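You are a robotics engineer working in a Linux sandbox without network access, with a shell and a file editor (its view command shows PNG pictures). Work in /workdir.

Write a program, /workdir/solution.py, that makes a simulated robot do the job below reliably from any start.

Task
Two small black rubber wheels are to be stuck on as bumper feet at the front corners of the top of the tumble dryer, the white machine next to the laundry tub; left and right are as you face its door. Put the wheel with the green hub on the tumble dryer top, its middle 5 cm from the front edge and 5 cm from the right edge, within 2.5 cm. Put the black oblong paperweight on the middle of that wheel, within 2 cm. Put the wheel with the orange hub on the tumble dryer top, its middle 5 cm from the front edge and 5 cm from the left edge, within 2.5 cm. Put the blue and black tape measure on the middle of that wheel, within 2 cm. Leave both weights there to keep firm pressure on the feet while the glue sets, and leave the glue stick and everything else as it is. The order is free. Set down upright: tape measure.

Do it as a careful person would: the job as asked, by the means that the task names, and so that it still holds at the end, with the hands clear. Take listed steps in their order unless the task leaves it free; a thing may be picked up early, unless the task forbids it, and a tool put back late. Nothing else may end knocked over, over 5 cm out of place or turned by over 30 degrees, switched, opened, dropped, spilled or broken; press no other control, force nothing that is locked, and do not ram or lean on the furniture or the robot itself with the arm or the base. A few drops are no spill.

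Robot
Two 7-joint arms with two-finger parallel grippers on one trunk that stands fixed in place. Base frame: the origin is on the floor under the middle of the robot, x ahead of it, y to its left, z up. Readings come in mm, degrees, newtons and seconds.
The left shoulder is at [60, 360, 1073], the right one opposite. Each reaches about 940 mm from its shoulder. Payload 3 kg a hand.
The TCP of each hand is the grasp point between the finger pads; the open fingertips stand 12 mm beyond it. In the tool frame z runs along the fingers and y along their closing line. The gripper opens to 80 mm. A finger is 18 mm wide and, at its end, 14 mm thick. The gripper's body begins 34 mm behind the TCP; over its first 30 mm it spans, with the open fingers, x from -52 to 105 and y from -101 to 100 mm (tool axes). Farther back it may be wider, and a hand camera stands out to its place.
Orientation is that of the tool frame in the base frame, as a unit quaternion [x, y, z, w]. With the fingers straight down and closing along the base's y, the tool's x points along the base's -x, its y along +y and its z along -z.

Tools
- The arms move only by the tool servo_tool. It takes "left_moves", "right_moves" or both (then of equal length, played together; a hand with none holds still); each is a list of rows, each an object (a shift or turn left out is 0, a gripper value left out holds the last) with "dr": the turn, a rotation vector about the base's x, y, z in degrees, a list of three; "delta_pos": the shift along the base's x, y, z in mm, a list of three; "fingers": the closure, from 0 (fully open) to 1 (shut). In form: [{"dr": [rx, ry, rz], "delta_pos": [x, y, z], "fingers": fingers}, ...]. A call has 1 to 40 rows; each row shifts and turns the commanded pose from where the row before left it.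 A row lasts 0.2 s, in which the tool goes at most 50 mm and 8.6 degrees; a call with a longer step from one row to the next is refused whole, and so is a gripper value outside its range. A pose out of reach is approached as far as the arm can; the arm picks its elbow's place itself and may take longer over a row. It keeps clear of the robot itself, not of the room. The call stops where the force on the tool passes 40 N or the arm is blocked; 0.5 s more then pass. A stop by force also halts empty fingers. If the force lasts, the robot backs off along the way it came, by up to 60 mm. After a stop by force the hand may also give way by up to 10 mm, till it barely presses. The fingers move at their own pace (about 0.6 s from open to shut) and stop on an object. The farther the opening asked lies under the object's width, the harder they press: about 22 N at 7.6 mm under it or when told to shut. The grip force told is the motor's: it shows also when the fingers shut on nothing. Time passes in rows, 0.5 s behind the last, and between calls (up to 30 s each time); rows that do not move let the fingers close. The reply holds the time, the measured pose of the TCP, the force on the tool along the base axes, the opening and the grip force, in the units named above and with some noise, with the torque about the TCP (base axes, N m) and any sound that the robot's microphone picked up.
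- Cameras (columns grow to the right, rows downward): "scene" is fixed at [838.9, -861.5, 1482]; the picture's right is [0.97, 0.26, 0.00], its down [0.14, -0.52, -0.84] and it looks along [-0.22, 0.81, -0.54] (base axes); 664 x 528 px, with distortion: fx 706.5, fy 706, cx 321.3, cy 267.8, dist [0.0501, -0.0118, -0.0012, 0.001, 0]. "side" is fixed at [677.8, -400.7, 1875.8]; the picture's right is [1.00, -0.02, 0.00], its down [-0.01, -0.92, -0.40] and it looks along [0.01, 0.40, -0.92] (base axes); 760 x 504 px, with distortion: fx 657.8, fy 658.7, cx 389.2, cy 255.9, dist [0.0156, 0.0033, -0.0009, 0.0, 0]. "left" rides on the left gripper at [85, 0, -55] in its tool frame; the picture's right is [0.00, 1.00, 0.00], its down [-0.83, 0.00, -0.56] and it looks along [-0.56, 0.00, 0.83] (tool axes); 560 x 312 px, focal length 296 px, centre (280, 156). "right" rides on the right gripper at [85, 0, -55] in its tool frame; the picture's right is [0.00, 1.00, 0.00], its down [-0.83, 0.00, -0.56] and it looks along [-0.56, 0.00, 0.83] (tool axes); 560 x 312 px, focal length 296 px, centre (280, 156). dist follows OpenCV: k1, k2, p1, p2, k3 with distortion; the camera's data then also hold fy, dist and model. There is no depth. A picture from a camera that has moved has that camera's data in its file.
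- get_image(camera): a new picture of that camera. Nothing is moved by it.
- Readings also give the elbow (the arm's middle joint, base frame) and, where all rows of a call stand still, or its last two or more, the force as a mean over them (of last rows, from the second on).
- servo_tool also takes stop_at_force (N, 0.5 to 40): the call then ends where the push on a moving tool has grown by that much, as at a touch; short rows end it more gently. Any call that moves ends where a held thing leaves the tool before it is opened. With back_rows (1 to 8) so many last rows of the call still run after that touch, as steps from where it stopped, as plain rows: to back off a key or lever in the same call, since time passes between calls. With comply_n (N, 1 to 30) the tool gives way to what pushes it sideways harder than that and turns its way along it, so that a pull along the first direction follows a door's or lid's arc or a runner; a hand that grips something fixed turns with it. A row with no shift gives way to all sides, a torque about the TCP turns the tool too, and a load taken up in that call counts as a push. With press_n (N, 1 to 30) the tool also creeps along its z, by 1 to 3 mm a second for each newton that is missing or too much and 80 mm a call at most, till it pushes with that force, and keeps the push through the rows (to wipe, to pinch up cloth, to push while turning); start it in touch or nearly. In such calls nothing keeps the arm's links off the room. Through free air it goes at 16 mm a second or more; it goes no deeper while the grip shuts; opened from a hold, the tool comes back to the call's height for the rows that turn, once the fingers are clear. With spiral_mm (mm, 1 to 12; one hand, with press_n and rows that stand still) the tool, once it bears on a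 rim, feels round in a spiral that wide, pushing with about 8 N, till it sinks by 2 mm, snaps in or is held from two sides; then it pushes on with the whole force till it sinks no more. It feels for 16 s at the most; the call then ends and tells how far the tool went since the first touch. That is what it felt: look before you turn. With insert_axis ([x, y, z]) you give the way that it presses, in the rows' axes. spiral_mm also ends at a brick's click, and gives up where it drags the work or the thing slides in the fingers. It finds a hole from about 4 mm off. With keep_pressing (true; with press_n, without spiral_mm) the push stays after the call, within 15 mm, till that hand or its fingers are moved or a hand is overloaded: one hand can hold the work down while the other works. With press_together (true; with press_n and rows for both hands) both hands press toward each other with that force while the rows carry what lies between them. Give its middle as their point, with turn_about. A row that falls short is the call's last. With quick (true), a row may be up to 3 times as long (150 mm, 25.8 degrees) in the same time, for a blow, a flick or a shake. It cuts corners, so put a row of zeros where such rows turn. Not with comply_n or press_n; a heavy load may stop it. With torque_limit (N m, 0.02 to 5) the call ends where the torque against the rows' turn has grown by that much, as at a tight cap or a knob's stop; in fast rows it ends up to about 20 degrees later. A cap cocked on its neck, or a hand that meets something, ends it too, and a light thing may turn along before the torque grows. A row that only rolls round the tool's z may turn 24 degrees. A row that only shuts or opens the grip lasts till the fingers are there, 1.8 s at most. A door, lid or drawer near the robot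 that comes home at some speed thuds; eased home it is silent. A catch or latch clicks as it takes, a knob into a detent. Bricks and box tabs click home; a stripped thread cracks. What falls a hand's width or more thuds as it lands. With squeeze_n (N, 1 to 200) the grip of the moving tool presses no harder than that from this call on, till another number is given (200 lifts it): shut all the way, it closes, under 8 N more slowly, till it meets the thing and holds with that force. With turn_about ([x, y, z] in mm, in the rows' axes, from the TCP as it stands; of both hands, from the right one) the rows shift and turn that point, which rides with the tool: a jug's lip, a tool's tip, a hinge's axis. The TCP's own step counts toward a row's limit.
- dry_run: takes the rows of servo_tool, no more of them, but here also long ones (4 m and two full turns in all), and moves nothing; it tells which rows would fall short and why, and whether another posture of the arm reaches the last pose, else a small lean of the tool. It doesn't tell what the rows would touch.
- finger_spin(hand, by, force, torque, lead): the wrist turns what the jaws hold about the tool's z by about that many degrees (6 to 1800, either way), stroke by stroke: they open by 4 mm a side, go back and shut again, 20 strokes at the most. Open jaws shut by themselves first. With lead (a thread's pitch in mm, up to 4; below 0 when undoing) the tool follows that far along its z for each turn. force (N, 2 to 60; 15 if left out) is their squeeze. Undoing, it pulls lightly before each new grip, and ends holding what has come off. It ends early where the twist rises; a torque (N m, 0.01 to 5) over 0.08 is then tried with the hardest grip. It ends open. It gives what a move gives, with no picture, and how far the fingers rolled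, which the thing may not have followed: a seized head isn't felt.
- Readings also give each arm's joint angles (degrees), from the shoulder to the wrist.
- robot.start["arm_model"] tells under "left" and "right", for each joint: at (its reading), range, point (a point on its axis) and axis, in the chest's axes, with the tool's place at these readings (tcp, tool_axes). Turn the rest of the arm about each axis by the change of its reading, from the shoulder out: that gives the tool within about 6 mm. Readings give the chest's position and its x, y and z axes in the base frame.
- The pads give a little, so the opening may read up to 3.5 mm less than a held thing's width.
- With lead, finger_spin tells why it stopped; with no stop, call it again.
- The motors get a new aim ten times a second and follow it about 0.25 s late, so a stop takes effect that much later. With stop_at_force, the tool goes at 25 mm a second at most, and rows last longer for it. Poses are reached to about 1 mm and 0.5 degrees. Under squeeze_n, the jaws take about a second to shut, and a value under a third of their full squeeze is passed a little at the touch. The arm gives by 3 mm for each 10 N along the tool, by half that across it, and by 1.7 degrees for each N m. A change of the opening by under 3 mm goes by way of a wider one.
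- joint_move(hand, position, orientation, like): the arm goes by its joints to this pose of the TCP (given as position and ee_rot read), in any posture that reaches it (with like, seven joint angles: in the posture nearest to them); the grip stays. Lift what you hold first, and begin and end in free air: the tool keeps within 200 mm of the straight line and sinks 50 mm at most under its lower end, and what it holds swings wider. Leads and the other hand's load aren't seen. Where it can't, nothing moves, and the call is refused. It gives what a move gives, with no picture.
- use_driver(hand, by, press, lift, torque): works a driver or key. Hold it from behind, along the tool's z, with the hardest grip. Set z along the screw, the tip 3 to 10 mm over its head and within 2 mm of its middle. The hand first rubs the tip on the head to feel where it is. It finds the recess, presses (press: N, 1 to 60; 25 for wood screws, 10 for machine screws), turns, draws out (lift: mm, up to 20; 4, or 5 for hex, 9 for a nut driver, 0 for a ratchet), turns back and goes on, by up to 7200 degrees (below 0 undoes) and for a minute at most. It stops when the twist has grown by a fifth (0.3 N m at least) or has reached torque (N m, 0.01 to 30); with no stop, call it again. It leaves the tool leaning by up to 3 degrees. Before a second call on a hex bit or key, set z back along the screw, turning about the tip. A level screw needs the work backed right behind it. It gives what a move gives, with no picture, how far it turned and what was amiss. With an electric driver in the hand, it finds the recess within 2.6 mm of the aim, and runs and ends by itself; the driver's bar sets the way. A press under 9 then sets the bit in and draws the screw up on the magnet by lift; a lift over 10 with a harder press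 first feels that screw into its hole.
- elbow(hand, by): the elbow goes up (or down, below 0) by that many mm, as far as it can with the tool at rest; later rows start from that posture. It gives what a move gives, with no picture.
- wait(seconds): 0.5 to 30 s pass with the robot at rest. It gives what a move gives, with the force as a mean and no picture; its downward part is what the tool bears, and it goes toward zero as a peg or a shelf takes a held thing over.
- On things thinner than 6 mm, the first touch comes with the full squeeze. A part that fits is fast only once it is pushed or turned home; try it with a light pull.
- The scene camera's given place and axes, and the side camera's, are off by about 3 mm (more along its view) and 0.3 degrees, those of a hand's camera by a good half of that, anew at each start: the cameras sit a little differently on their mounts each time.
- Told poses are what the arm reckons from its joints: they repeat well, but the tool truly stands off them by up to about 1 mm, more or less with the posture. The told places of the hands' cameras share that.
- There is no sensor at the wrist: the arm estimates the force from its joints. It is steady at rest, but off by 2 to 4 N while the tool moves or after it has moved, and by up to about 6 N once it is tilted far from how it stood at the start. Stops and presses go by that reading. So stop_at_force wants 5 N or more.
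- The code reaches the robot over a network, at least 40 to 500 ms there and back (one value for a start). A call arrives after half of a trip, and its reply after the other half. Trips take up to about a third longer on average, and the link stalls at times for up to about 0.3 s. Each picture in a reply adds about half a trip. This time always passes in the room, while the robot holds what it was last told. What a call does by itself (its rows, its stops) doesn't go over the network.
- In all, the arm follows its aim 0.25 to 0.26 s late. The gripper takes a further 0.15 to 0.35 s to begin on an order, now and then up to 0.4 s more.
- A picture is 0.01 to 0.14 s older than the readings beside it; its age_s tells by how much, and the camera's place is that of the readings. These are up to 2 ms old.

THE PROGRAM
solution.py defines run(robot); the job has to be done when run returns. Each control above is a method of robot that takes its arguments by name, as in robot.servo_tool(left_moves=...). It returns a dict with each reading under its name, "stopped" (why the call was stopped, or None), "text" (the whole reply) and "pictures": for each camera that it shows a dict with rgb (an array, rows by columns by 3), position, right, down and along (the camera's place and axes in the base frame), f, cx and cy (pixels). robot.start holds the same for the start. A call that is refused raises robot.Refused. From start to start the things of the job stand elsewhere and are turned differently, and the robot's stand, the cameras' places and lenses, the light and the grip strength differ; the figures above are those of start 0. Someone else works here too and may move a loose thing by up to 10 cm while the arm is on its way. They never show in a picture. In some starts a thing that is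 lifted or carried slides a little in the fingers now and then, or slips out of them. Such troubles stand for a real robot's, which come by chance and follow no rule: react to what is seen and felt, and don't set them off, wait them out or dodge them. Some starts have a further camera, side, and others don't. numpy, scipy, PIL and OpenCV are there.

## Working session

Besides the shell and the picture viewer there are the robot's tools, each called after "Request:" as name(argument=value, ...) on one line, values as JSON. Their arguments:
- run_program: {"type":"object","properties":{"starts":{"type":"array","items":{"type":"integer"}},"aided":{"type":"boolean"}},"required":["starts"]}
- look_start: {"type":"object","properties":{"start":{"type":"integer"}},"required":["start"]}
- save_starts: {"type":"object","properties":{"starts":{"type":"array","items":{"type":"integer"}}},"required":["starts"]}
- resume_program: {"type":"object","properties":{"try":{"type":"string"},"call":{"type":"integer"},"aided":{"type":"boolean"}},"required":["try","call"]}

Start 0 reads:
time: 0.0
left_position: [644.7, 213.8, 1102.0]
left_ee_rot: [0.0, 1.0, 0.0, 0.0]
left_contact_force: [0.0, 0.0, 0.0]
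left_wrist_torque: [0.0, 0.0, 0.0]
left_gripper_width: 80.1
left_grasp_force: 0.2
left_joint angles: [10.0, 8.3, 4.3, 103.4, -0.6, 68.4, 14.4]
left_elbow: [183.9, 332.0, 1374.1]
right_position: [497.4, -302.8, 1149.4]
right_ee_rot: [0.0, 1.0, 0.001, -0.001]
right_contact_force: [0.0, 0.0, 0.0]
right_wrist_torque: [0.0, 0.0, 0.0]
right_gripper_width: 80.1
right_grasp_force: 0.0
right_joint angles: [2.6, -21.3, 4.3, 129.3, 1.7, 71.9, 6.0]
right_elbow: [21.9, -355.8, 1396.8]
chest position: [-0.1, 0.1, 1072.9]
chest axes: [[1.0, 0.0, 0.0], [0.0, 1.0, 0.0], [0.0, 0.0, 1.0]]
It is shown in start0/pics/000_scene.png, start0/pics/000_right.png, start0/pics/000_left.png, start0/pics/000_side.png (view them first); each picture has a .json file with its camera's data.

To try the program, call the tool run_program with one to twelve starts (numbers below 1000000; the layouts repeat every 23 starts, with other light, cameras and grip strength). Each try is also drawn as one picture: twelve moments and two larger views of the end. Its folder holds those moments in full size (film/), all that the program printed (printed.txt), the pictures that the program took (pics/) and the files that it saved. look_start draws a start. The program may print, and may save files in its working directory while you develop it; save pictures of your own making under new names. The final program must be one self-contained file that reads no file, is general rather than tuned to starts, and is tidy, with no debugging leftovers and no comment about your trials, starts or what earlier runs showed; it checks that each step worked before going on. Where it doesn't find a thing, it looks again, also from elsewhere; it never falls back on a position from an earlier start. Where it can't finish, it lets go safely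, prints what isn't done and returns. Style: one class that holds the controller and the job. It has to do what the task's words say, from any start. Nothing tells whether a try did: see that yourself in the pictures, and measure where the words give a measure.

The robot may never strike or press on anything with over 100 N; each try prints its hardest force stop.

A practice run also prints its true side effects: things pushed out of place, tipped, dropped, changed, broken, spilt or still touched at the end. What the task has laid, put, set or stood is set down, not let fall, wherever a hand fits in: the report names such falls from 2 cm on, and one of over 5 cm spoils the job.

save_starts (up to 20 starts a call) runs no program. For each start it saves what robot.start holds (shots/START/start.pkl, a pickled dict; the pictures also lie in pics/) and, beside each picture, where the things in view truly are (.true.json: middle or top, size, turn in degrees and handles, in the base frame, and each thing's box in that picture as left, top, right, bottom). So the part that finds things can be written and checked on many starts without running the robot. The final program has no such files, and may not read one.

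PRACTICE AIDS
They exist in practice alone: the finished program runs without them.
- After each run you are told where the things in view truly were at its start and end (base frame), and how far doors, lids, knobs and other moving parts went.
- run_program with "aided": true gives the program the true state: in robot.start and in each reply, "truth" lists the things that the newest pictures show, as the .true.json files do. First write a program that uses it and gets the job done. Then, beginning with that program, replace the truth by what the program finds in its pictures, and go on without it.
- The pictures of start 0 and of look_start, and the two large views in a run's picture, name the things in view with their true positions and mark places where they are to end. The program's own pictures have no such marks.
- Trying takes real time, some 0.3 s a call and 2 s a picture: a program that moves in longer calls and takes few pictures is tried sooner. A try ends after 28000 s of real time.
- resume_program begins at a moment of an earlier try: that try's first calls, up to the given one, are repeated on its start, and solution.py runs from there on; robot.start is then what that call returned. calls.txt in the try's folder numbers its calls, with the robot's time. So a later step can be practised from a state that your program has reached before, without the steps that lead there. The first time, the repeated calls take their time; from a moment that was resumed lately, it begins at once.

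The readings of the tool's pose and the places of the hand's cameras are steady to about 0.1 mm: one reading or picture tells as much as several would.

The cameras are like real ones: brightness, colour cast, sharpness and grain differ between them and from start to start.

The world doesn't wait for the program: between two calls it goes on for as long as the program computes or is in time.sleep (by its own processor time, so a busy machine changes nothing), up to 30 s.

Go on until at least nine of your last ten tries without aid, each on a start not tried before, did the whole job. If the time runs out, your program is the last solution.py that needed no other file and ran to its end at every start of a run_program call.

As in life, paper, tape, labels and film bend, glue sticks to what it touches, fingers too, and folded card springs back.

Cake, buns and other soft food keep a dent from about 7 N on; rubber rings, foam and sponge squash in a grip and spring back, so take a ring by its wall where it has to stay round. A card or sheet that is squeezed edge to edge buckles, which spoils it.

```bash
cd /workdir; ls -laR . | head -50; cat start0/pics/*.json; nproc; python3 -c "import cv2, numpy, scipy; print(cv2.__version__, numpy.__version__, scipy.__version__)"; python3 --version
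```

```text
.:
total 16
drwxr-xr-x  4 agent agent 4096 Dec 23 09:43 .
drwxr-xr-x 22 root  root  4096 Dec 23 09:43 ..
drwxr-xr-x  2 agent agent 4096 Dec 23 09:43 pics
drwxr-xr-x  3 agent agent 4096 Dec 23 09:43 start0

./pics:
total 8
drwxr-xr-x 2 agent agent 4096 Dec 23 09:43 .
drwxr-xr-x 4 agent agent 4096 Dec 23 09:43 ..

./start0:
total 12
drwxr-xr-x 3 agent agent 4096 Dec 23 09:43 .
drwxr-xr-x 4 agent agent 4096 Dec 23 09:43 ..
drwxr-xr-x 2 agent agent 4096 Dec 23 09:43 pics

./start0/pics:
total 1468
drwxr-xr-x 2 agent agent   4096 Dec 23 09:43 .
drwxr-xr-x 3 agent agent   4096 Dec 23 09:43 ..
-rw-r--r-- 1 agent agent    195 Jan  1  1970 000_left.json
-rw-r--r-- 1 agent agent 196030 Jan  1  1970 000_left.png
-rw-r--r-- 1 agent agent    194 Jan  1  1970 000_right.json
-rw-r--r-- 1 agent agent 277762 Jan  1  1970 000_right.png
-rw-r--r-- 1 agent agent    270 Jan  1  1970 000_scene.json
-rw-r--r-- 1 agent agent 472704 Jan  1  1970 000_scene.png
-rw-r--r-- 1 agent agent    270 Jan  1  1970 000_side.json
-rw-r--r-- 1 agent agent 527136 Jan  1  1970 000_side.png
{"position": [558.8, 213.6, 1157.5], "right": [0.0007, 1.0, -0.0004], "down": [0.8269, -0.0004, 0.5623], "along": [0.5623, -0.0008, -0.8269], "f": 295.6, "cx": 280.0, "cy": 156.0, "age_s": 0.041}{"position": [412.9, -302.7, 1205.0], "right": [0.0001, 1.0, 0.0015], "down": [0.8274, -0.0009, 0.5616], "along": [0.5616, 0.0012, -0.8274], "f": 295.6, "cx": 280.0, "cy": 156.0, "age_s": 0.043}{"position": [838.9, -861.5, 1482.0], "right": [0.9668, 0.2556, 0.0], "down": [0.1375, -0.52, -0.843], "along": [-0.2155, 0.815, -0.5379], "f": 706.5, "cx": 321.3, "cy": 267.8, "fy": 706.0, "dist": [0.0501, -0.0118, -0.0012, 0.001, 0], "model": "radial", "age_s": 0.083}{"position": [677.8, -400.7, 1875.8], "right": [0.9999, -0.0152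, 0.0], "down": [-0.014, -0.9184, -0.3955], "along": [0.006, 0.3955, -0.9185], "f": 657.8, "cx": 389.2, "cy": 255.9, "fy": 658.7, "dist": [0.0156, 0.0033, -0.0009, 0.0, 0], "model": "radial", "age_s": 0.088}2
4.12.0 2.3.5 1.16.1
Python 3.13.15
```

View /workdir/start0/pics/000_scene.png

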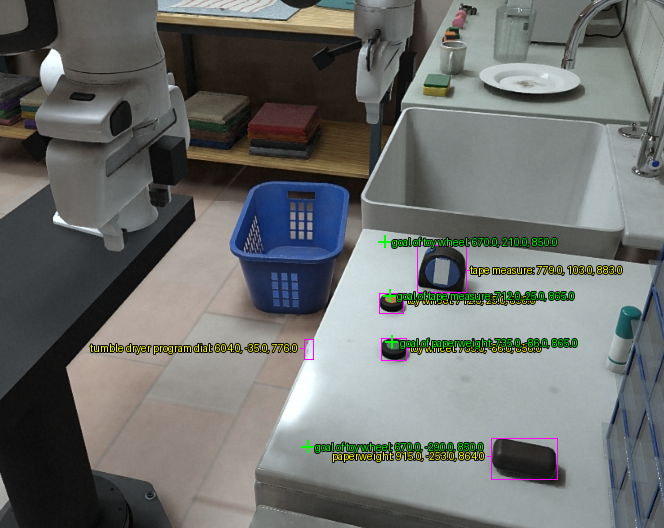

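View /workdir/start0/pics/000_side.png

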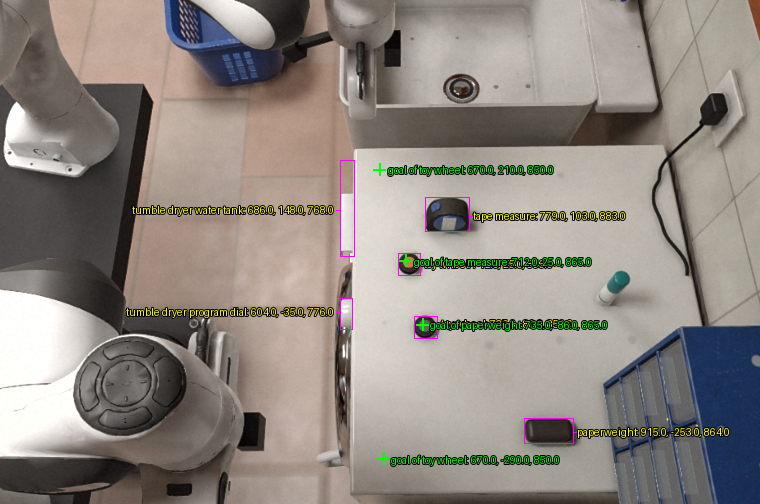

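View /workdir/start0/pics/000_left.png

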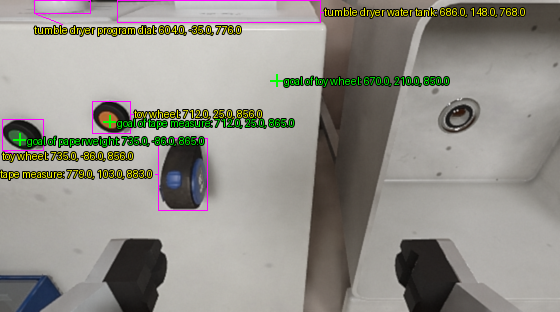

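View /workdir/start0/pics/000_right.png

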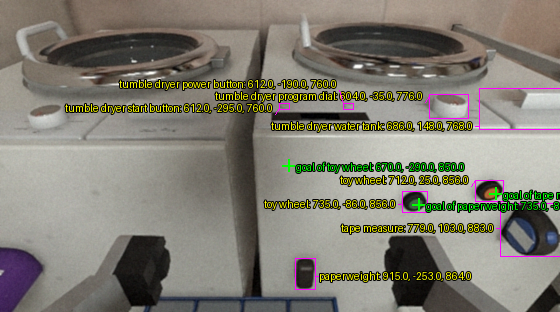

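Request:
save_starts(starts=[0,1,2,3,4,5,6,7,8,9,10,11,12,13,14,15,16,17,18,19])

```text
shots/0: start.pkl, pics/000_scene.true.json, pics/000_right.true.json, pics/000_left.true.json, pics/000_side.true.json
shots/1: start.pkl, pics/000_scene.true.json, pics/000_right.true.json, pics/000_left.true.json, pics/000_side.true.json
shots/2: start.pkl, pics/000_scene.true.json, pics/000_right.true.json, pics/000_left.true.json, pics/000_side.true.json
shots/3: start.pkl, pics/000_scene.true.json, pics/000_right.true.json, pics/000_left.true.json, pics/000_side.true.json
shots/4: start.pkl, pics/000_scene.true.json, pics/000_right.true.json, pics/000_left.true.json, pics/000_side.true.json
shots/5: start.pkl, pics/000_scene.true.json, pics/000_right.true.json, pics/000_left.true.json, pics/000_side.true.json
shots/6: start.pkl, pics/000_scene.true.json, pics/000_right.true.json, pics/000_left.true.json, pics/000_side.true.json
shots/7: start.pkl, pics/000_scene.true.json, pics/000_right.true.json, pics/000_left.true.json, pics/000_side.true.json
shots/8: start.pkl, pics/000_scene.true.json, pics/000_right.true.json, pics/000_left.true.json, pics/000_side.true.json
shots/9: start.pkl, pics/000_scene.true.json, pics/000_right.true.json, pics/000_left.true.json, pics/000_side.true.json
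shots/10: start.pkl, pics/000_scene.true.json, pics/000_right.true.json, pics/000_left.true.json, pics/000_side.true.json
shots/11: start.pkl, pics/000_scene.true.json, pics/000_right.true.json, pics/000_left.true.json, pics/000_side.true.json
shots/12: start.pkl, pics/000_scene.true.json, pics/000_right.true.json, pics/000_left.true.json, pics/000_side.true.json
shots/13: start.pkl, pics/000_scene.true.json, pics/000_right.true.json, pics/000_left.true.json, pics/000_side.true.json
shots/14: start.pkl, pics/000_scene.true.json, pics/000_right.true.json, pics/000_left.true.json, pics/000_side.true.json
shots/15: start.pkl, pics/000_scene.true.json, pics/000_right.true.json, pics/000_left.true.json, pics/000_side.true.json
shots/16: start.pkl, pics/000_scene.true.json, pics/000_right.true.json, pics/000_left.true.json, pics/000_side.true.json
shots/17: start.pkl, pics/000_scene.true.json, pics/000_right.true.json, pics/000_left.true.json, pics/000_side.true.json
shots/18: start.pkl, pics/000_scene.true.json, pics/000_right.true.json, pics/000_left.true.json, pics/000_side.true.json
shots/19: start.pkl, pics/000_scene.true.json, pics/000_right.true.json, pics/000_left.true.json, pics/000_side.true.json
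```

Request:
save_starts(starts=[20,21,22,23,24,25,26,27,28,29,30,31,32,33,34,35,36,37,38,39])

```text
shots/20: start.pkl, pics/000_scene.true.json, pics/000_right.true.json, pics/000_left.true.json, pics/000_side.true.json
shots/21: start.pkl, pics/000_scene.true.json, pics/000_right.true.json, pics/000_left.true.json, pics/000_side.true.json
shots/22: start.pkl, pics/000_scene.true.json, pics/000_right.true.json, pics/000_left.true.json, pics/000_side.true.json
shots/23: start.pkl, pics/000_scene.true.json, pics/000_right.true.json, pics/000_left.true.json, pics/000_side.true.json
shots/24: start.pkl, pics/000_scene.true.json, pics/000_right.true.json, pics/000_left.true.json, pics/000_side.true.json
shots/25: start.pkl, pics/000_scene.true.json, pics/000_right.true.json, pics/000_left.true.json, pics/000_side.true.json
shots/26: start.pkl, pics/000_scene.true.json, pics/000_right.true.json, pics/000_left.true.json, pics/000_side.true.json
shots/27: start.pkl, pics/000_scene.true.json, pics/000_right.true.json, pics/000_left.true.json, pics/000_side.true.json
shots/28: start.pkl, pics/000_scene.true.json, pics/000_right.true.json, pics/000_left.true.json, pics/000_side.true.json
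shots/29: start.pkl, pics/000_scene.true.json, pics/000_right.true.json, pics/000_left.true.json, pics/000_side.true.json
shots/30: start.pkl, pics/000_scene.true.json, pics/000_right.true.json, pics/000_left.true.json, pics/000_side.true.json
shots/31: start.pkl, pics/000_scene.true.json, pics/000_right.true.json, pics/000_left.true.json, pics/000_side.true.json
shots/32: start.pkl, pics/000_scene.true.json, pics/000_right.true.json, pics/000_left.true.json, pics/000_side.true.json
shots/33: start.pkl, pics/000_scene.true.json, pics/000_right.true.json, pics/000_left.true.json, pics/000_side.true.json
shots/34: start.pkl, pics/000_scene.true.json, pics/000_right.true.json, pics/000_left.true.json, pics/000_side.true.json
shots/35: start.pkl, pics/000_scene.true.json, pics/000_right.true.json, pics/000_left.true.json, pics/000_side.true.json
shots/36: start.pkl, pics/000_scene.true.json, pics/000_right.true.json, pics/000_left.true.json, pics/000_side.true.json
shots/37: start.pkl, pics/000_scene.true.json, pics/000_right.true.json, pics/000_left.true.json, pics/000_side.true.json
shots/38: start.pkl, pics/000_scene.true.json, pics/000_right.true.json, pics/000_left.true.json, pics/000_side.true.json
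shots/39: start.pkl, pics/000_scene.true.json, pics/000_right.true.json, pics/000_left.true.json, pics/000_side.true.json
```

```bash
cd /workdir; ls -R shots/0; cat shots/0/pics/000_side.true.json; echo; cat shots/0/pics/000_scene.true.json; echo; python3 -c "
import pickle
d=pickle.load(open('shots/0/start.pkl','rb'))
for k,v in d.items():
    if k=='pictures':
        for c,p in v.items(): print(c,{a:(b.shape if a=='rgb' else b) for a,b in p.items()})
    else: print(k,repr(v))
"
```

```text
shots/0:
pics
start.pkl

shots/0/pics:
000_left.json
000_left.png
000_left.true.json
000_right.json
000_right.png
000_right.true.json
000_scene.json
000_scene.png
000_scene.true.json
000_side.json
000_side.png
000_side.true.json
{"time_s": 0.0, "things": [{"name": "toy wheel", "centre": [735.0, -86.0, 856.0], "size": [36.0, 36.0, 12.0], "yaw": -21.0, "tilt": 0, "foot_top_z": [850.0, 862.0], "box": [414, 316, 437, 338]}, {"name": "tumble dryer top", "top": [903.0, -40.0, 850.0], "size": [580.0, 550.0], "yaw": -90.0}, {"name": "paperweight", "centre": [915.0, -253.0, 864.0], "size": [70.0, 35.0, 28.0], "yaw": -180.0, "tilt": 0, "foot_top_z": [850.0, 878.0], "box": [524, 418, 573, 443]}, {"name": "toy wheel", "centre": [712.0, 25.0, 856.0], "size": [36.0, 36.0, 12.0], "yaw": 114.0, "tilt": 0, "foot_top_z": [850.0, 862.0], "box": [398, 253, 420, 275]}, {"name": "tape measure", "centre": [779.0, 103.0, 883.0], "size": [72.0, 32.0, 67.0], "yaw": 180.0, "tilt": 1, "foot_top_z": [850.0, 917.0], "box": [425, 197, 469, 231]}, {"name": "tumble dryer water tank", "centre": [686.0, 148.0, 768.0], "handles": [[590.0, 150.0, 751.0]], "moves": "slides", "axis": [-1.0, 0.0, 0.0], "now": 0.0, "shut_open": [0.0, 200.0], "box": [340, 160, 354, 256]}, {"name": "tumble dryer start button", "centre":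 [612.0, -295.0, 760.0], "handles": [[610.0, -295.0, 760.0]], "moves": "slides", "axis": [1.0, 0.0, 0.0], "now": -0.0, "shut_open": [0.0, 2.0]}, {"name": "tumble dryer program dial", "centre": [604.0, -35.0, 776.0], "handles": [[602.0, -35.0, 776.0]], "moves": "turns", "axis": [1.0, 0.0, 0.0], "pivot": [614.0, -35.0, 776.0], "now": -0.0, "shut_open": [0.0, 315.0], "box": [340, 298, 352, 329]}, {"name": "tumble dryer power button", "centre": [612.0, -190.0, 760.0], "handles": [[610.0, -190.0, 760.0]], "moves": "slides", "axis": [1.0, 0.0, 0.0], "now": -0.0, "shut_open": [0.0, 2.0]}]}
{"time_s": 0.0, "things": [{"name": "toy wheel", "centre": [735.0, -86.0, 856.0], "size": [36.0, 36.0, 12.0], "yaw": -21.0, "tilt": 0, "foot_top_z": [850.0, 862.0], "box": [381, 338, 406, 360]}, {"name": "tumble dryer top", "top": [903.0, -40.0, 850.0], "size": [580.0, 550.0], "yaw": -90.0}, {"name": "paperweight", "centre": [915.0, -253.0, 864.0], "size": [70.0, 35.0, 28.0], "yaw": -180.0, "tilt": 0, "foot_top_z": [850.0, 878.0], "box": [491, 438, 557, 479]}, {"name": "toy wheel", "centre": [712.0, 25.0, 856.0], "size": [36.0, 36.0, 12.0], "yaw": 114.0, "tilt": 0, "foot_top_z": [850.0, 862.0], "box": [379, 293, 403, 313]}, {"name": "tape measure", "centre": [779.0, 103.0, 883.0], "size": [72.0, 32.0, 67.0], "yaw": 180.0, "tilt": 1, "foot_top_z": [850.0, 917.0], "box": [417, 245, 466, 292]}, {"name": "tumble dryer water tank", "centre": [686.0, 148.0, 768.0], "handles": [[590.0, 150.0, 751.0]], "moves": "slides", "axis": [-1.0, 0.0, 0.0], "now": 0.0, "shut_open": [0.0, 200.0]}, {"name": "tumble dryer start button", "centre": [612.0, -295.0, 760.0], "handles": [[610.0, -295.0, 760.0]], "moves": "slides", "axis": [1.0, 0.0, 0.0], "now": -0.0, "shut_open": [0.0, 2.0]}, {"name": "tumble dryer program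 dial", "centre": [604.0, -35.0, 776.0], "handles": [[602.0, -35.0, 776.0]], "moves": "turns", "axis": [1.0, 0.0, 0.0], "pivot": [614.0, -35.0, 776.0], "now": -0.0, "shut_open": [0.0, 315.0], "box": [304, 339, 313, 359]}, {"name": "tumble dryer power button", "centre": [612.0, -190.0, 760.0], "handles": [[610.0, -190.0, 760.0]], "moves": "slides", "axis": [1.0, 0.0, 0.0], "now": -0.0, "shut_open": [0.0, 2.0]}]}
stopped None
text 'time: 0.0\nleft_position: [644.7, 213.8, 1102.0]\nleft_ee_rot: [0.0, 1.0, 0.0, 0.0]\nleft_contact_force: [0.0, 0.0, 0.0]\nleft_wrist_torque: [0.0, 0.0, 0.0]\nleft_gripper_width: 80.1\nleft_grasp_force: 0.2\nleft_joint angles: [10.0, 8.3, 4.3, 103.4, -0.6, 68.4, 14.4]\nleft_elbow: [183.9, 332.0, 1374.1]\nright_position: [497.4, -302.8, 1149.4]\nright_ee_rot: [0.0, 1.0, 0.001, -0.001]\nright_contact_force: [0.0, 0.0, 0.0]\nright_wrist_torque: [0.0, 0.0, 0.0]\nright_gripper_width: 80.1\nright_grasp_force: 0.0\nright_joint angles: [2.6, -21.3, 4.3, 129.3, 1.7, 71.9, 6.0]\nright_elbow: [21.9, -355.8, 1396.8]\nchest position: [-0.1, 0.1, 1072.9]\nchest axes: [[1.0, 0.0, 0.0], [0.0, 1.0, 0.0], [0.0, 0.0, 1.0]]'
time 0.0
left_position [644.7, 213.8, 1102.0]
left_ee_rot [0.0, 1.0, 0.0, 0.0]
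left_contact_force [0.0, 0.0, 0.0]
left_wrist_torque [0.0, 0.0, 0.0]
left_gripper_width 80.1
left_grasp_force 0.2
left_joint angles [10.0, 8.3, 4.3, 103.4, -0.6, 68.4, 14.4]
left_elbow [183.9, 332.0, 1374.1]
right_position [497.4, -302.8, 1149.4]
right_ee_rot [0.0, 1.0, 0.001, -0.001]
right_contact_force [0.0, 0.0, 0.0]
right_wrist_torque [0.0, 0.0, 0.0]
right_gripper_width 80.1
right_grasp_force 0.0
right_joint angles [2.6, -21.3, 4.3, 129.3, 1.7, 71.9, 6.0]
right_elbow [21.9, -355.8, 1396.8]
chest position [-0.1, 0.1, 1072.9]
chest axes [[1.0, 0.0, 0.0], [0.0, 1.0, 0.0], [0.0, 0.0, 1.0]]
scene {'position': array([ 838.9, -861.5, 1482. ]), 'right': array([0.9668, 0.2556, 0.    ]), 'down': array([ 0.1375, -0.52  , -0.843 ]), 'along': array([-0.2155,  0.815 , -0.5379]), 'f': 706.5, 'cx': 321.3, 'cy': 267.8, 'fy': 706.0, 'dist': array([ 0.0501, -0.0118, -0.0012,  0.001 ,  0.    ]), 'model': 'radial', 'age_s': 0.083, 'rgb': (528, 664, 3)}
right {'position': array([ 412.9, -302.7, 1205. ]), 'right': array([1.0e-04, 1.0e+00, 1.5e-03]), 'down': array([ 0.8274, -0.0009,  0.5616]), 'along': array([ 0.5616,  0.0012, -0.8274]), 'f': 295.6, 'cx': 280.0, 'cy': 156.0, 'age_s': 0.043, 'rgb': (312, 560, 3)}
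left {'position': array([ 558.8,  213.6, 1157.5]), 'right': array([ 7.e-04,  1.e+00, -4.e-04]), 'down': array([ 8.269e-01, -4.000e-04,  5.623e-01]), 'along': array([ 5.623e-01, -8.000e-04, -8.269e-01]), 'f': 295.6, 'cx': 280.0, 'cy': 156.0, 'age_s': 0.041, 'rgb': (312, 560, 3)}
side {'position': array([ 677.8, -400.7, 1875.8]), 'right': array([ 0.9999, -0.0152,  0.    ]), 'down': array([-0.014 , -0.9184, -0.3955]), 'along': array([ 0.006 ,  0.3955, -0.9185]), 'f': 657.8, 'cx': 389.2, 'cy': 255.9, 'fy': 658.7, 'dist': array([ 0.0156,  0.0033, -0.0009,  0.    ,  0.    ]), 'model': 'radial', 'age_s': 0.088, 'rgb': (504, 760, 3)}
arm_model {'left': {'at': [10.01, 8.32, 4.27, 103.35, -0.65, 68.35, 14.43], 'range': [[-164.0, 164.0], [-99.0, 99.0], [-164.0, 164.0], [6.0, 174.0], [-164.0, 164.0], [-33.0, 179.0], [-209.0, 119.0]], 'point': [[60.0, 360.0, 0.0], [60.0, 360.0, 0.0], [105.0, 352.1, 312.7], [184.1, 331.9, 300.8], [559.4, 235.9, 235.8], [559.4, 235.9, 235.8], [644.6, 213.9, 128.8]], 'axis': [[0.0, 0.0, -1.0], [0.1738, 0.9848, 0.0], [-0.1425, 0.0252, -0.9895], [0.2458, 0.9693, -0.0108], [-0.8999, 0.2324, 0.3689], [0.2499, 0.9683, -0.0002], [0.0001, 0.0002, 1.0]], 'slides': [False, False, False, False, False, False, False], 'tcp': [644.6, 213.9, 28.8], 'tool_axes': [[-1.0, 0.0007, 0.0001], [0.0007, 1.0, -0.0002], [-0.0001, -0.0002, -1.0]]}, 'right': {'at': [2.58, -21.27, 4.25, 129.33, 1.71, 71.94, 6.03], 'range': [[-164.0, 164.0], [-99.0, 99.0], [-164.0, 164.0], [6.0, 174.0], [-164.0, 164.0], [-33.0, 179.0], [-209.0, 119.0]], 'point': [[60.0, -360.0, 0.0], [60.0, -360.0, 0.0], [-54.5, -365.2, 294.5], [21.8, -355.6, 324.3], [410.0, -312.2, 283.4], [410.0, -312.2, 283.4], [497.4, -302.8, 176.3]], 'axis': [[0.0, 0.0, 1.0], [-0.045, 0.999, 0.0], [-0.3624, -0.0163, 0.9319], [-0.1139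, 0.9931, -0.0269], [0.9452, 0.1, -0.3107], [-0.1047, 0.9945, 0.0015], [-0.0009, 0.0014, -1.0]], 'slides': [False, False, False, False, False, False, False], 'tcp': [497.3, -302.7, 76.3], 'tool_axes': [[-1.0, 0.0003, 0.0009], [0.0003, 1.0, 0.0014], [-0.0009, 0.0014, -1.0]]}}
```

```bash
cd /workdir; cat > tl.py <<'E'
import json,glob,pickle,numpy as np
def truth(s):
    out=[];seen=set()
    for f in glob.glob(f'/workdir/shots/{s}/pics/*.true.json'):
        for t in json.load(open(f))['things']:
            k=(t['name'],tuple(t.get('centre',t.get('top'))))
            if k not in seen:
                seen.add(k);out.append(t)
    return out
def start(s): return pickle.load(open(f'/workdir/shots/{s}/start.pkl','rb'))
E
python3 -c "
from tl import *
for s in range(40):
    d=start(s);T=truth(s)
    print(s,list(d['pictures']),d['left_position'],d['right_position'],d['chest position'], d['pictures']['scene']['position'])
    for t in sorted(T,key=lambda t:t['name']):
        if 'size' in t: print('    ',t['name'],t.get('centre',t.get('top')),t['size'],t['yaw'],t.get('tilt'))
" | head -170
```

```text
0 ['scene', 'right', 'left', 'side'] [644.7, 213.8, 1102.0] [497.4, -302.8, 1149.4] [-0.1, 0.1, 1072.9] [ 838.9 -861.5 1482. ]
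     paperweight [915.0, -253.0, 864.0] [70.0, 35.0, 28.0] -180.0 0
     tape measure [779.0, 103.0, 883.0] [72.0, 32.0, 67.0] 180.0 1
     toy wheel [735.0, -86.0, 856.0] [36.0, 36.0, 12.0] -21.0 0
     toy wheel [712.0, 25.0, 856.0] [36.0, 36.0, 12.0] 114.0 0
     tumble dryer top [903.0, -40.0, 850.0] [580.0, 550.0] -90.0 None
1 ['scene', 'right', 'left', 'side'] [483.3, 202.4, 1073.9] [624.0, -270.3, 1088.3] [-0.0, -0.1, 1072.9] [ 566.7  590.1 1743.9]
     paperweight [830.0, -164.0, 864.0] [70.0, 35.0, 28.0] -180.0 0
     tape measure [905.0, 264.0, 883.0] [72.0, 32.0, 67.0] 180.0 1
     toy wheel [636.0, -82.0, 856.0] [36.0, 36.0, 12.0] 109.0 0
     toy wheel [646.0, 88.0, 856.0] [36.0, 36.0, 12.0] -145.0 0
     tumble dryer top [903.0, 10.0, 850.0] [580.0, 550.0] -90.0 None
2 ['scene', 'right', 'left', 'side'] [627.0, 304.9, 1070.6] [665.5, -209.7, 1066.9] [0.2, -0.2, 1073.1] [ 912.2  770.1 1570.9]
     paperweight [794.0, -261.0, 864.0] [70.0, 35.0, 28.0] -180.0 0
     tape measure [840.0, 165.0, 883.0] [72.0, 32.0, 67.0] 180.0 1
     toy wheel [786.0, -28.0, 856.0] [36.0, 36.0, 12.0] 105.0 0
     toy wheel [787.0, 107.0, 856.0] [36.0, 36.0, 12.0] 60.0 0
     tumble dryer top [903.0, 10.0, 850.0] [580.0, 550.0] -90.0 None
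3 ['scene', 'right', 'left', 'side'] [491.9, 203.5, 1076.4] [640.1, -271.4, 1115.8] [0.0, -0.0, 1073.0] [ 348.7  958.3 1708.5]
     paperweight [784.0, -201.0, 864.0] [70.0, 35.0, 28.0] -180.0 0
     tape measure [838.0, 151.0, 883.0] [72.0, 32.0, 67.0] 180.0 1
     toy wheel [703.0, -77.0, 856.0] [36.0, 36.0, 12.0] 176.0 0
     toy wheel [687.0, 40.0, 856.0] [36.0, 36.0, 12.0] 90.0 0
     tumble dryer top [953.0, -40.0, 850.0] [580.0, 550.0] -90.0 None
4 ['scene', 'right', 'left', 'side'] [482.0, 271.1, 1108.1] [590.9, -189.7, 1060.9] [-0.1, -0.2, 1073.1] [ 811.8 -610.3 1722.1]
     paperweight [917.0, -11.0, 864.0] [70.0, 35.0, 28.0] -180.0 0
     tape measure [845.0, 239.0, 883.0] [72.0, 32.0, 67.0] 180.0 1
     toy wheel [734.0, -70.0, 856.0] [36.0, 36.0, 12.0] 5.0 0
     toy wheel [729.0, 108.0, 856.0] [36.0, 36.0, 12.0] 18.0 0
     tumble dryer top [853.0, 10.0, 850.0] [580.0, 550.0] -90.0 None
5 ['scene', 'right', 'left', 'side'] [608.5, 295.5, 1124.2] [558.2, -278.5, 1155.2] [0.1, 0.0, 1073.0] [ 793.4 -721.4 1663.7]
     paperweight [844.0, -94.0, 864.0] [70.0, 35.0, 28.0] -180.0 0
     tape measure [808.0, 135.0, 883.0] [72.0, 32.0, 67.0] 180.0 1
     toy wheel [748.0, -107.0, 856.0] [36.0, 36.0, 12.0] -135.0 0
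     toy wheel [731.0, 55.0, 856.0] [36.0, 36.0, 12.0] -48.0 0
     tumble dryer top [903.0, -40.0, 850.0] [580.0, 550.0] -90.0 None
6 ['scene', 'right', 'left', 'side'] [644.3, 240.3, 1100.1] [539.4, -301.5, 1128.3] [-0.0, -0.1, 1072.8] [ 716.4 -835.3 1518.9]
     paperweight [819.0, -242.0, 864.0] [70.0, 35.0, 28.0] -180.0 0
     tape measure [865.0, 101.0, 883.0] [72.0, 32.0, 67.0] 180.0 1
     toy wheel [861.0, -93.0, 856.0] [36.0, 36.0, 12.0] 133.0 0
     toy wheel [849.0, 7.0, 856.0] [36.0, 36.0, 12.0] 139.0 0
     tumble dryer top [903.0, -40.0, 850.0] [580.0, 550.0] -90.0 None
7 ['scene', 'right', 'left', 'side'] [642.3, 231.2, 1096.4] [539.6, -346.7, 1129.1] [0.1, -0.1, 1073.2] [ 577.7 -597.6 1780. ]
     paperweight [738.0, -278.0, 864.0] [70.0, 35.0, 28.0] -180.0 0
     tape measure [862.0, 137.0, 883.0] [72.0, 32.0, 67.0] 180.0 1
     toy wheel [702.0, -130.0, 856.0] [36.0, 36.0, 12.0] -8.0 0
     toy wheel [692.0, -3.0, 856.0] [36.0, 36.0, 12.0] 115.0 0
     tumble dryer top [953.0, -90.0, 850.0] [580.0, 550.0] -90.0 None
8 ['scene', 'right', 'left', 'side'] [659.2, 162.8, 1055.4] [498.3, -201.4, 1075.7] [0.0, 0.1, 1073.1] [ 925.8 -807.3 1622.1]
     glue stick [929.0, -90.0, 898.0] [25.0, 24.0, 97.0] 90.0 0
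     paperweight [765.0, -112.0, 864.0] [70.0, 35.0, 28.0] -180.0 0
     tape measure [803.0, 152.0, 883.0] [72.0, 32.0, 67.0] 180.0 1
     toy wheel [670.0, -158.0, 856.0] [36.0, 36.0, 12.0] -77.0 0
     toy wheel [656.0, -52.0, 856.0] [36.0, 36.0, 12.0] -117.0 0
     tumble dryer top [903.0, -90.0, 850.0] [580.0, 550.0] -90.0 None
9 ['scene', 'right', 'left', 'side'] [644.8, 192.2, 1083.5] [583.3, -288.8, 1073.6] [0.1, -0.1, 1072.8] [ 880.9 -813.7 2041.9]
     glue stick [967.0, -40.0, 898.0] [25.0, 24.0, 97.0] 90.0 0
     paperweight [903.0, -294.0, 864.0] [70.0, 35.0, 28.0] -180.0 0
     tape measure [831.0, 219.0, 883.0] [72.0, 32.0, 67.0] 180.0 1
     toy wheel [723.0, -120.0, 856.0] [36.0, 36.0, 12.0] -15.0 0
     toy wheel [707.0, 25.0, 856.0] [36.0, 36.0, 12.0] -54.0 0
     tumble dryer top [853.0, -40.0, 850.0] [580.0, 550.0] -90.0 None
10 ['scene', 'right', 'left', 'side'] [641.9, 206.3, 1141.4] [560.6, -312.7, 1099.4] [0.0, 0.1, 1073.0] [ 803.6 -802.5 2070.3]
     glue stick [867.0, -40.0, 898.0] [25.0, 24.0, 97.0] 90.0 0
     paperweight [787.0, -280.0, 864.0] [70.0, 35.0, 28.0] -180.0 0
     tape measure [723.0, -9.0, 883.0] [72.0, 32.0, 67.0] 180.0 1
     toy wheel [589.0, -109.0, 856.0] [36.0, 36.0, 12.0] 50.0 0
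     toy wheel [594.0, 25.0, 856.0] [36.0, 36.0, 12.0] 45.0 0
     tumble dryer top [853.0, -40.0, 850.0] [580.0, 550.0] -90.0 None
11 ['scene', 'right', 'left', 'side'] [489.3, 174.0, 1108.4] [619.4, -318.4, 1066.4] [0.1, 0.1, 1073.0] [ 852.8  808.5 1466.8]
     paperweight [853.0, -133.0, 864.0] [70.0, 35.0, 28.0] -180.0 0
     tape measure [926.0, 168.0, 883.0] [72.0, 32.0, 67.0] 180.0 1
     toy wheel [735.0, -49.0, 856.0] [36.0, 36.0, 12.0] 28.0 0
     toy wheel [746.0, 45.0, 856.0] [36.0, 36.0, 12.0] 127.0 0
     tumble dryer top [903.0, 10.0, 850.0] [580.0, 550.0] -90.0 None
12 ['scene', 'right', 'left', 'side'] [501.8, 211.3, 1113.1] [550.1, -240.0, 1130.0] [0.1, 0.0, 1072.9] [ 881.6  549.3 1739.1]
     paperweight [786.0, -53.0, 864.0] [70.0, 35.0, 28.0] -180.0 0
     tape measure [934.0, 223.0, 883.0] [72.0, 32.0, 67.0] 180.0 1
     toy wheel [693.0, -97.0, 856.0] [36.0, 36.0, 12.0] 116.0 0
     toy wheel [677.0, 21.0, 856.0] [36.0, 36.0, 12.0] -60.0 0
     tumble dryer top [853.0, -40.0, 850.0] [580.0, 550.0] -90.0 None
13 ['scene', 'right', 'left', 'side'] [540.2, 150.9, 1136.1] [510.2, -246.9, 1163.4] [-0.1, -0.1, 1073.0] [ 525.2 -828.4 1490.3]
     paperweight [876.0, -230.0, 864.0] [70.0, 35.0, 28.0] -180.0 0
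     tape measure [752.0, 15.0, 883.0] [72.0, 32.0, 67.0] 180.0 1
     toy wheel [634.0, -108.0, 856.0] [36.0, 36.0, 12.0] -130.0 0
     toy wheel [638.0, 36.0, 856.0] [36.0, 36.0, 12.0] -61.0 0
     tumble dryer top [853.0, -40.0, 850.0] [580.0, 550.0] -90.0 None
14 ['scene', 'right', 'left', 'side'] [484.5, 196.8, 1144.1] [655.8, -196.2, 1097.4] [-0.1, 0.1, 1073.0] [ 728.8  640.3 1716.7]
     paperweight [748.0, -92.0, 864.0] [70.0, 35.0, 28.0] -180.0 0
     tape measure [875.0, 56.0, 883.0] [72.0, 32.0, 67.0] 180.0 1
     toy wheel [734.0, -30.0, 856.0] [36.0, 36.0, 12.0] 35.0 0
     toy wheel [738.0, 69.0, 856.0] [36.0, 36.0, 12.0] -63.0 0
     tumble dryer top [853.0, 10.0, 850.0] [580.0, 550.0] -90.0 None
15 ['scene', 'right', 'left', 'side'] [510.4, 210.9, 1153.0] [473.0, -265.4, 1076.8] [-0.2, 0.0, 1072.9] [ 943.5 -608.9 1760.7]
     paperweight [808.0, -218.0, 864.0] [70.0, 35.0, 28.0] -180.0 0
     tape measure [780.0, 106.0, 883.0] [72.0, 32.0, 67.0] 180.0 1
     toy wheel [865.0, -98.0, 856.0] [36.0, 36.0, 12.0] 179.0 0
     toy wheel [881.0, 40.0, 856.0] [36.0, 36.0, 12.0] 90.0 0
     tumble dryer top [953.0, -40.0, 850.0] [580.0, 550.0] -90.0 None
16 ['scene', 'right', 'left', 'side'] [501.8, 193.5, 1157.0] [478.7, -240.1, 1074.2] [0.1, -0.0, 1072.9] [ 967.  -754.9 1628.5]
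     paperweight [896.0, -294.0, 864.0] [70.0, 35.0, 28.0] -180.0 0
     tape measure [849.0, 43.0, 883.0] [72.0, 32.0, 67.0] 180.0 1
     toy wheel [712.0, -120.0, 856.0] [36.0, 36.0, 12.0] 90.0 0
     toy wheel [702.0, 8.0, 856.0] [36.0, 36.0, 12.0] -155.0 0
     tumble dryer top [953.0, -40.0, 850.0] [580.0, 550.0] -90.0 None
17 ['scene', 'right', 'left', 'side'] [541.3, 194.5, 1078.1] [589.7, -306.2, 1108.0] [0.0, 0.0, 1073.0] [ 850.6 -687.4 1718.1]
     paperweight [813.0, -250.0, 864.0] [70.0, 35.0, 28.0] -180.0 0
     tape measure [793.0, 127.0, 883.0] [72.0, 32.0, 67.0] 180.0 1
     toy wheel [686.0, -119.0, 856.0] [36.0, 36.0, 12.0] -140.0 0
     toy wheel [690.0, 11.0, 856.0] [36.0, 36.0, 12.0] -36.0 0
     tumble dryer top [953.0, -40.0, 850.0] [580.0, 550.0] -90.0 None
18 ['scene', 'right', 'left', 'side'] [516.2, 130.0, 1066.2] [572.3, -289.7, 1079.9] [-0.1, -0.0, 1072.9] [ 899.1  470.6 1760.2]
     paperweight [889.0, -369.0, 864.0] [70.0, 35.0, 28.0] -180.0 0
     tape measure [762.0, -58.0, 883.0] [72.0, 32.0, 67.0] 180.0 1
     toy wheel [861.0, -160.0, 856.0] [36.0, 36.0, 12.0] 40.0 0
     toy wheel [854.0, -32.0, 856.0] [36.0, 36.0, 12.0] 156.0 0
     tumble dryer top [903.0, -90.0, 850.0] [580.0, 550.0] -90.0 None
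19 ['scene', 'right', 'left', 'side'] [576.6, 223.9, 1090.2] [487.6, -246.3, 1129.0] [-0.1, 0.1, 1073.0] [ 768.9  804.4 1535.7]
     glue stick [921.0, 10.0, 898.0] [25.0, 24.0, 97.0] 90.0 0
     paperweight [769.0, -212.0, 864.0] [70.0, 35.0, 28.0] -180.0 0
     tape measure [850.0, 134.0, 883.0] [72.0, 32.0, 67.0] 180.0 1
     toy wheel [658.0, -60.0, 856.0] [36.0, 36.0, 12.0] -16.0 0
     toy wheel [672.0, 104.0, 856.0] [36.0, 36.0, 12.0] -126.0 0
     tumble dryer top [903.0, 10.0, 850.0] [580.0, 550.0] -90.0 None
20 ['scene', 'right', 'left', 'side'] [543.6, 233.4, 1146.4] [488.9, -179.4, 1097.6] [-0.1, -0.1, 1072.9] [ 884.4  925.9 1865.7]
     paperweight [807.0, -224.0, 864.0] [70.0, 35.0, 28.0] -180.0 0
     tape measure [863.0, 199.0, 883.0] [72.0, 32.0, 67.0] 180.0 1
     toy wheel [626.0, -122.0, 856.0] [36.0, 36.0, 12.0] -108.0 0
     toy wheel [626.0, 44.0, 856.0] [36.0, 36.0, 12.0] 113.0 0
     tumble dryer top [853.0, -40.0, 850.0] [580.0, 550.0] -90.0 None
21 ['scene', 'right', 'left', 'side'] [602.8, 187.6, 1144.6] [577.0, -189.9, 1137.8] [0.0, 0.1, 1073.1] [ 773.4 -652.  1731.8]
     paperweight [884.0, -84.0, 864.0] [70.0, 35.0, 28.0] -180.0 0
     tape measure [655.0, 141.0, 883.0] [72.0, 32.0, 67.0] 180.0 1
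     toy wheel [725.0, -85.0, 856.0] [36.0, 36.0, 12.0] -25.0 0
     toy wheel [717.0, 34.0, 856.0] [36.0, 36.0, 12.0] -93.0 0
     tumble dryer top [903.0, -40.0, 850.0] [580.0, 550.0] -90.0 None
22 ['scene', 'right', 'left', 'side'] [505.8, 183.4, 1070.4] [570.6, -336.9, 1077.7] [0.1, 0.2, 1073.1] [ 611.3  482.2 1771.9]
     paperweight [916.0, -236.0, 864.0] [70.0, 35.0, 28.0] -180.0 0
     tape measure [816.0, 84.0, 883.0] [72.0, 32.0, 67.0] 180.0 1
     toy wheel [909.0, -118.0, 856.0] [36.0, 36.0, 12.0] 18.0 0
     toy wheel [894.0, -3.0, 856.0] [36.0, 36.0, 12.0] -74.0 0
     tumble dryer top [903.0, -40.0, 850.0] [580.0, 550.0] -90.0 None
23 ['scene', 'right', 'left', 'side'] [602.4, 174.8, 1096.4] [489.2, -209.2, 1120.6] [0.1, -0.0, 1073.1] [ 852.1 -694.5 1692. ]
     paperweight [915.0, -253.0, 864.0] [70.0, 35.0, 28.0] -180.0 0
     tape measure [779.0, 103.0, 883.0] [72.0, 32.0, 67.0] 180.0 1
     toy wheel [735.0, -86.0, 856.0] [36.0, 36.0, 12.0] -21.0 0
     toy wheel [712.0, 25.0, 856.0] [36.0, 36.0, 12.0] 114.0 0
     tumble dryer top [903.0, -40.0, 850.0] [580.0, 550.0] -90.0 None
24 ['scene', 'right', 'left', 'side'] [534.9, 281.7, 1116.3] [488.2, -162.4, 1141.9] [0.0, -0.0, 1073.0] [ 842.2 -569.7 1772.4]
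     paperweight [830.0, -164.0, 864.0] [70.0, 35.0, 28.0] -180.0 0
     tape measure [905.0, 264.0, 883.0] [72.0, 32.0, 67.0] 180.0 1
     toy wheel [636.0, -82.0, 856.0] [36.0, 36.0, 12.0] 109.0 0
     toy wheel [646.0, 88.0, 856.0] [36.0, 36.0, 12.0] -145.0 0
     tumble dryer top [903.0, 10.0, 850.0] [580.0, 550.0] -90.0 None
25 ['scene', 'right', 'left', 'side'] [634.3, 221.6, 1101.3] [493.7, -142.3, 1159.3] [0.3, 0.1, 1073.1] [ 836.5 -803.2 1496.9]
     paperweight [794.0, -261.0, 864.0] [70.0, 35.0, 28.0] -180.0 0
     tape measure [840.0, 165.0, 883.0] [72.0, 32.0, 67.0] 180.0 1
     toy wheel [786.0, -28.0, 856.0] [36.0, 36.0, 12.0] 105.0 0
     toy wheel [787.0, 107.0, 856.0] [36.0, 36.0, 12.0] 60.0 0
     tumble dryer top [903.0, 10.0, 850.0] [580.0, 550.0] -90.0 None
26 ['scene', 'right', 'left', 'side'] [525.9, 232.2, 1059.7] [589.3, -302.1, 1122.4] [0.0, -0.1, 1072.9] [ 935.5  546.8 1762.1]
     paperweight [784.0, -201.0, 864.0] [70.0, 35.0, 28.0] -180.0 0
     tape measure [838.0, 151.0, 883.0] [72.0, 32.0, 67.0] 180.0 1
     toy wheel [703.0, -77.0, 856.0] [36.0, 36.0, 12.0] 176.0 0
     toy wheel [687.0, 40.0, 856.0] [36.0, 36.0, 12.0] 90.0 0
     tumble dryer top [953.0, -40.0, 850.0] [580.0, 550.0] -90.0 None
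27 ['scene', 'right', 'left', 'side'] [520.6, 314.8, 1088.7] [546.0, -167.8, 1154.8] [0.0, -0.0, 1073.0] [ 829.4 -584.7 1741.7]
     paperweight [917.0, -11.0, 864.0] [70.0, 35.0, 28.0] -180.0 0
     tape measure [845.0, 239.0, 883.0] [72.0, 32.0, 67.0] 180.0 1
     toy wheel [734.0, -70.0, 856.0] [36.0, 36.0, 12.0] 5.0 0Exception ignored on flushing sys.stdout:
BrokenPipeError: [Errno 32] Broken pipe
```

```bash
cd /workdir; mkdir -p v; python3 -c "
from tl import *
import cv2
for cam,(w,h) in (('scene',(480,380)),('side',(480,340))):
  for k in range(2):
    ims=[]
    for s in range(k*12,k*12+12):
        im=start(s)['pictures'][cam]['rgb'] if cam in start(s)['pictures'] else np.zeros((10,10,3),np.uint8)
        im=cv2.resize(im,(w,h),interpolation=cv2.INTER_AREA)[:,:,::-1].copy()
        cv2.putText(im,str(s),(5,25),0,0.9,(0,255,255),2)
        ims.append(im)
    cv2.imwrite(f'v/{cam}{k}.png',np.vstack([np.hstack(ims[i*4:i*4+4]) for i in range(3)]))
"
```

```text
(no output)
```

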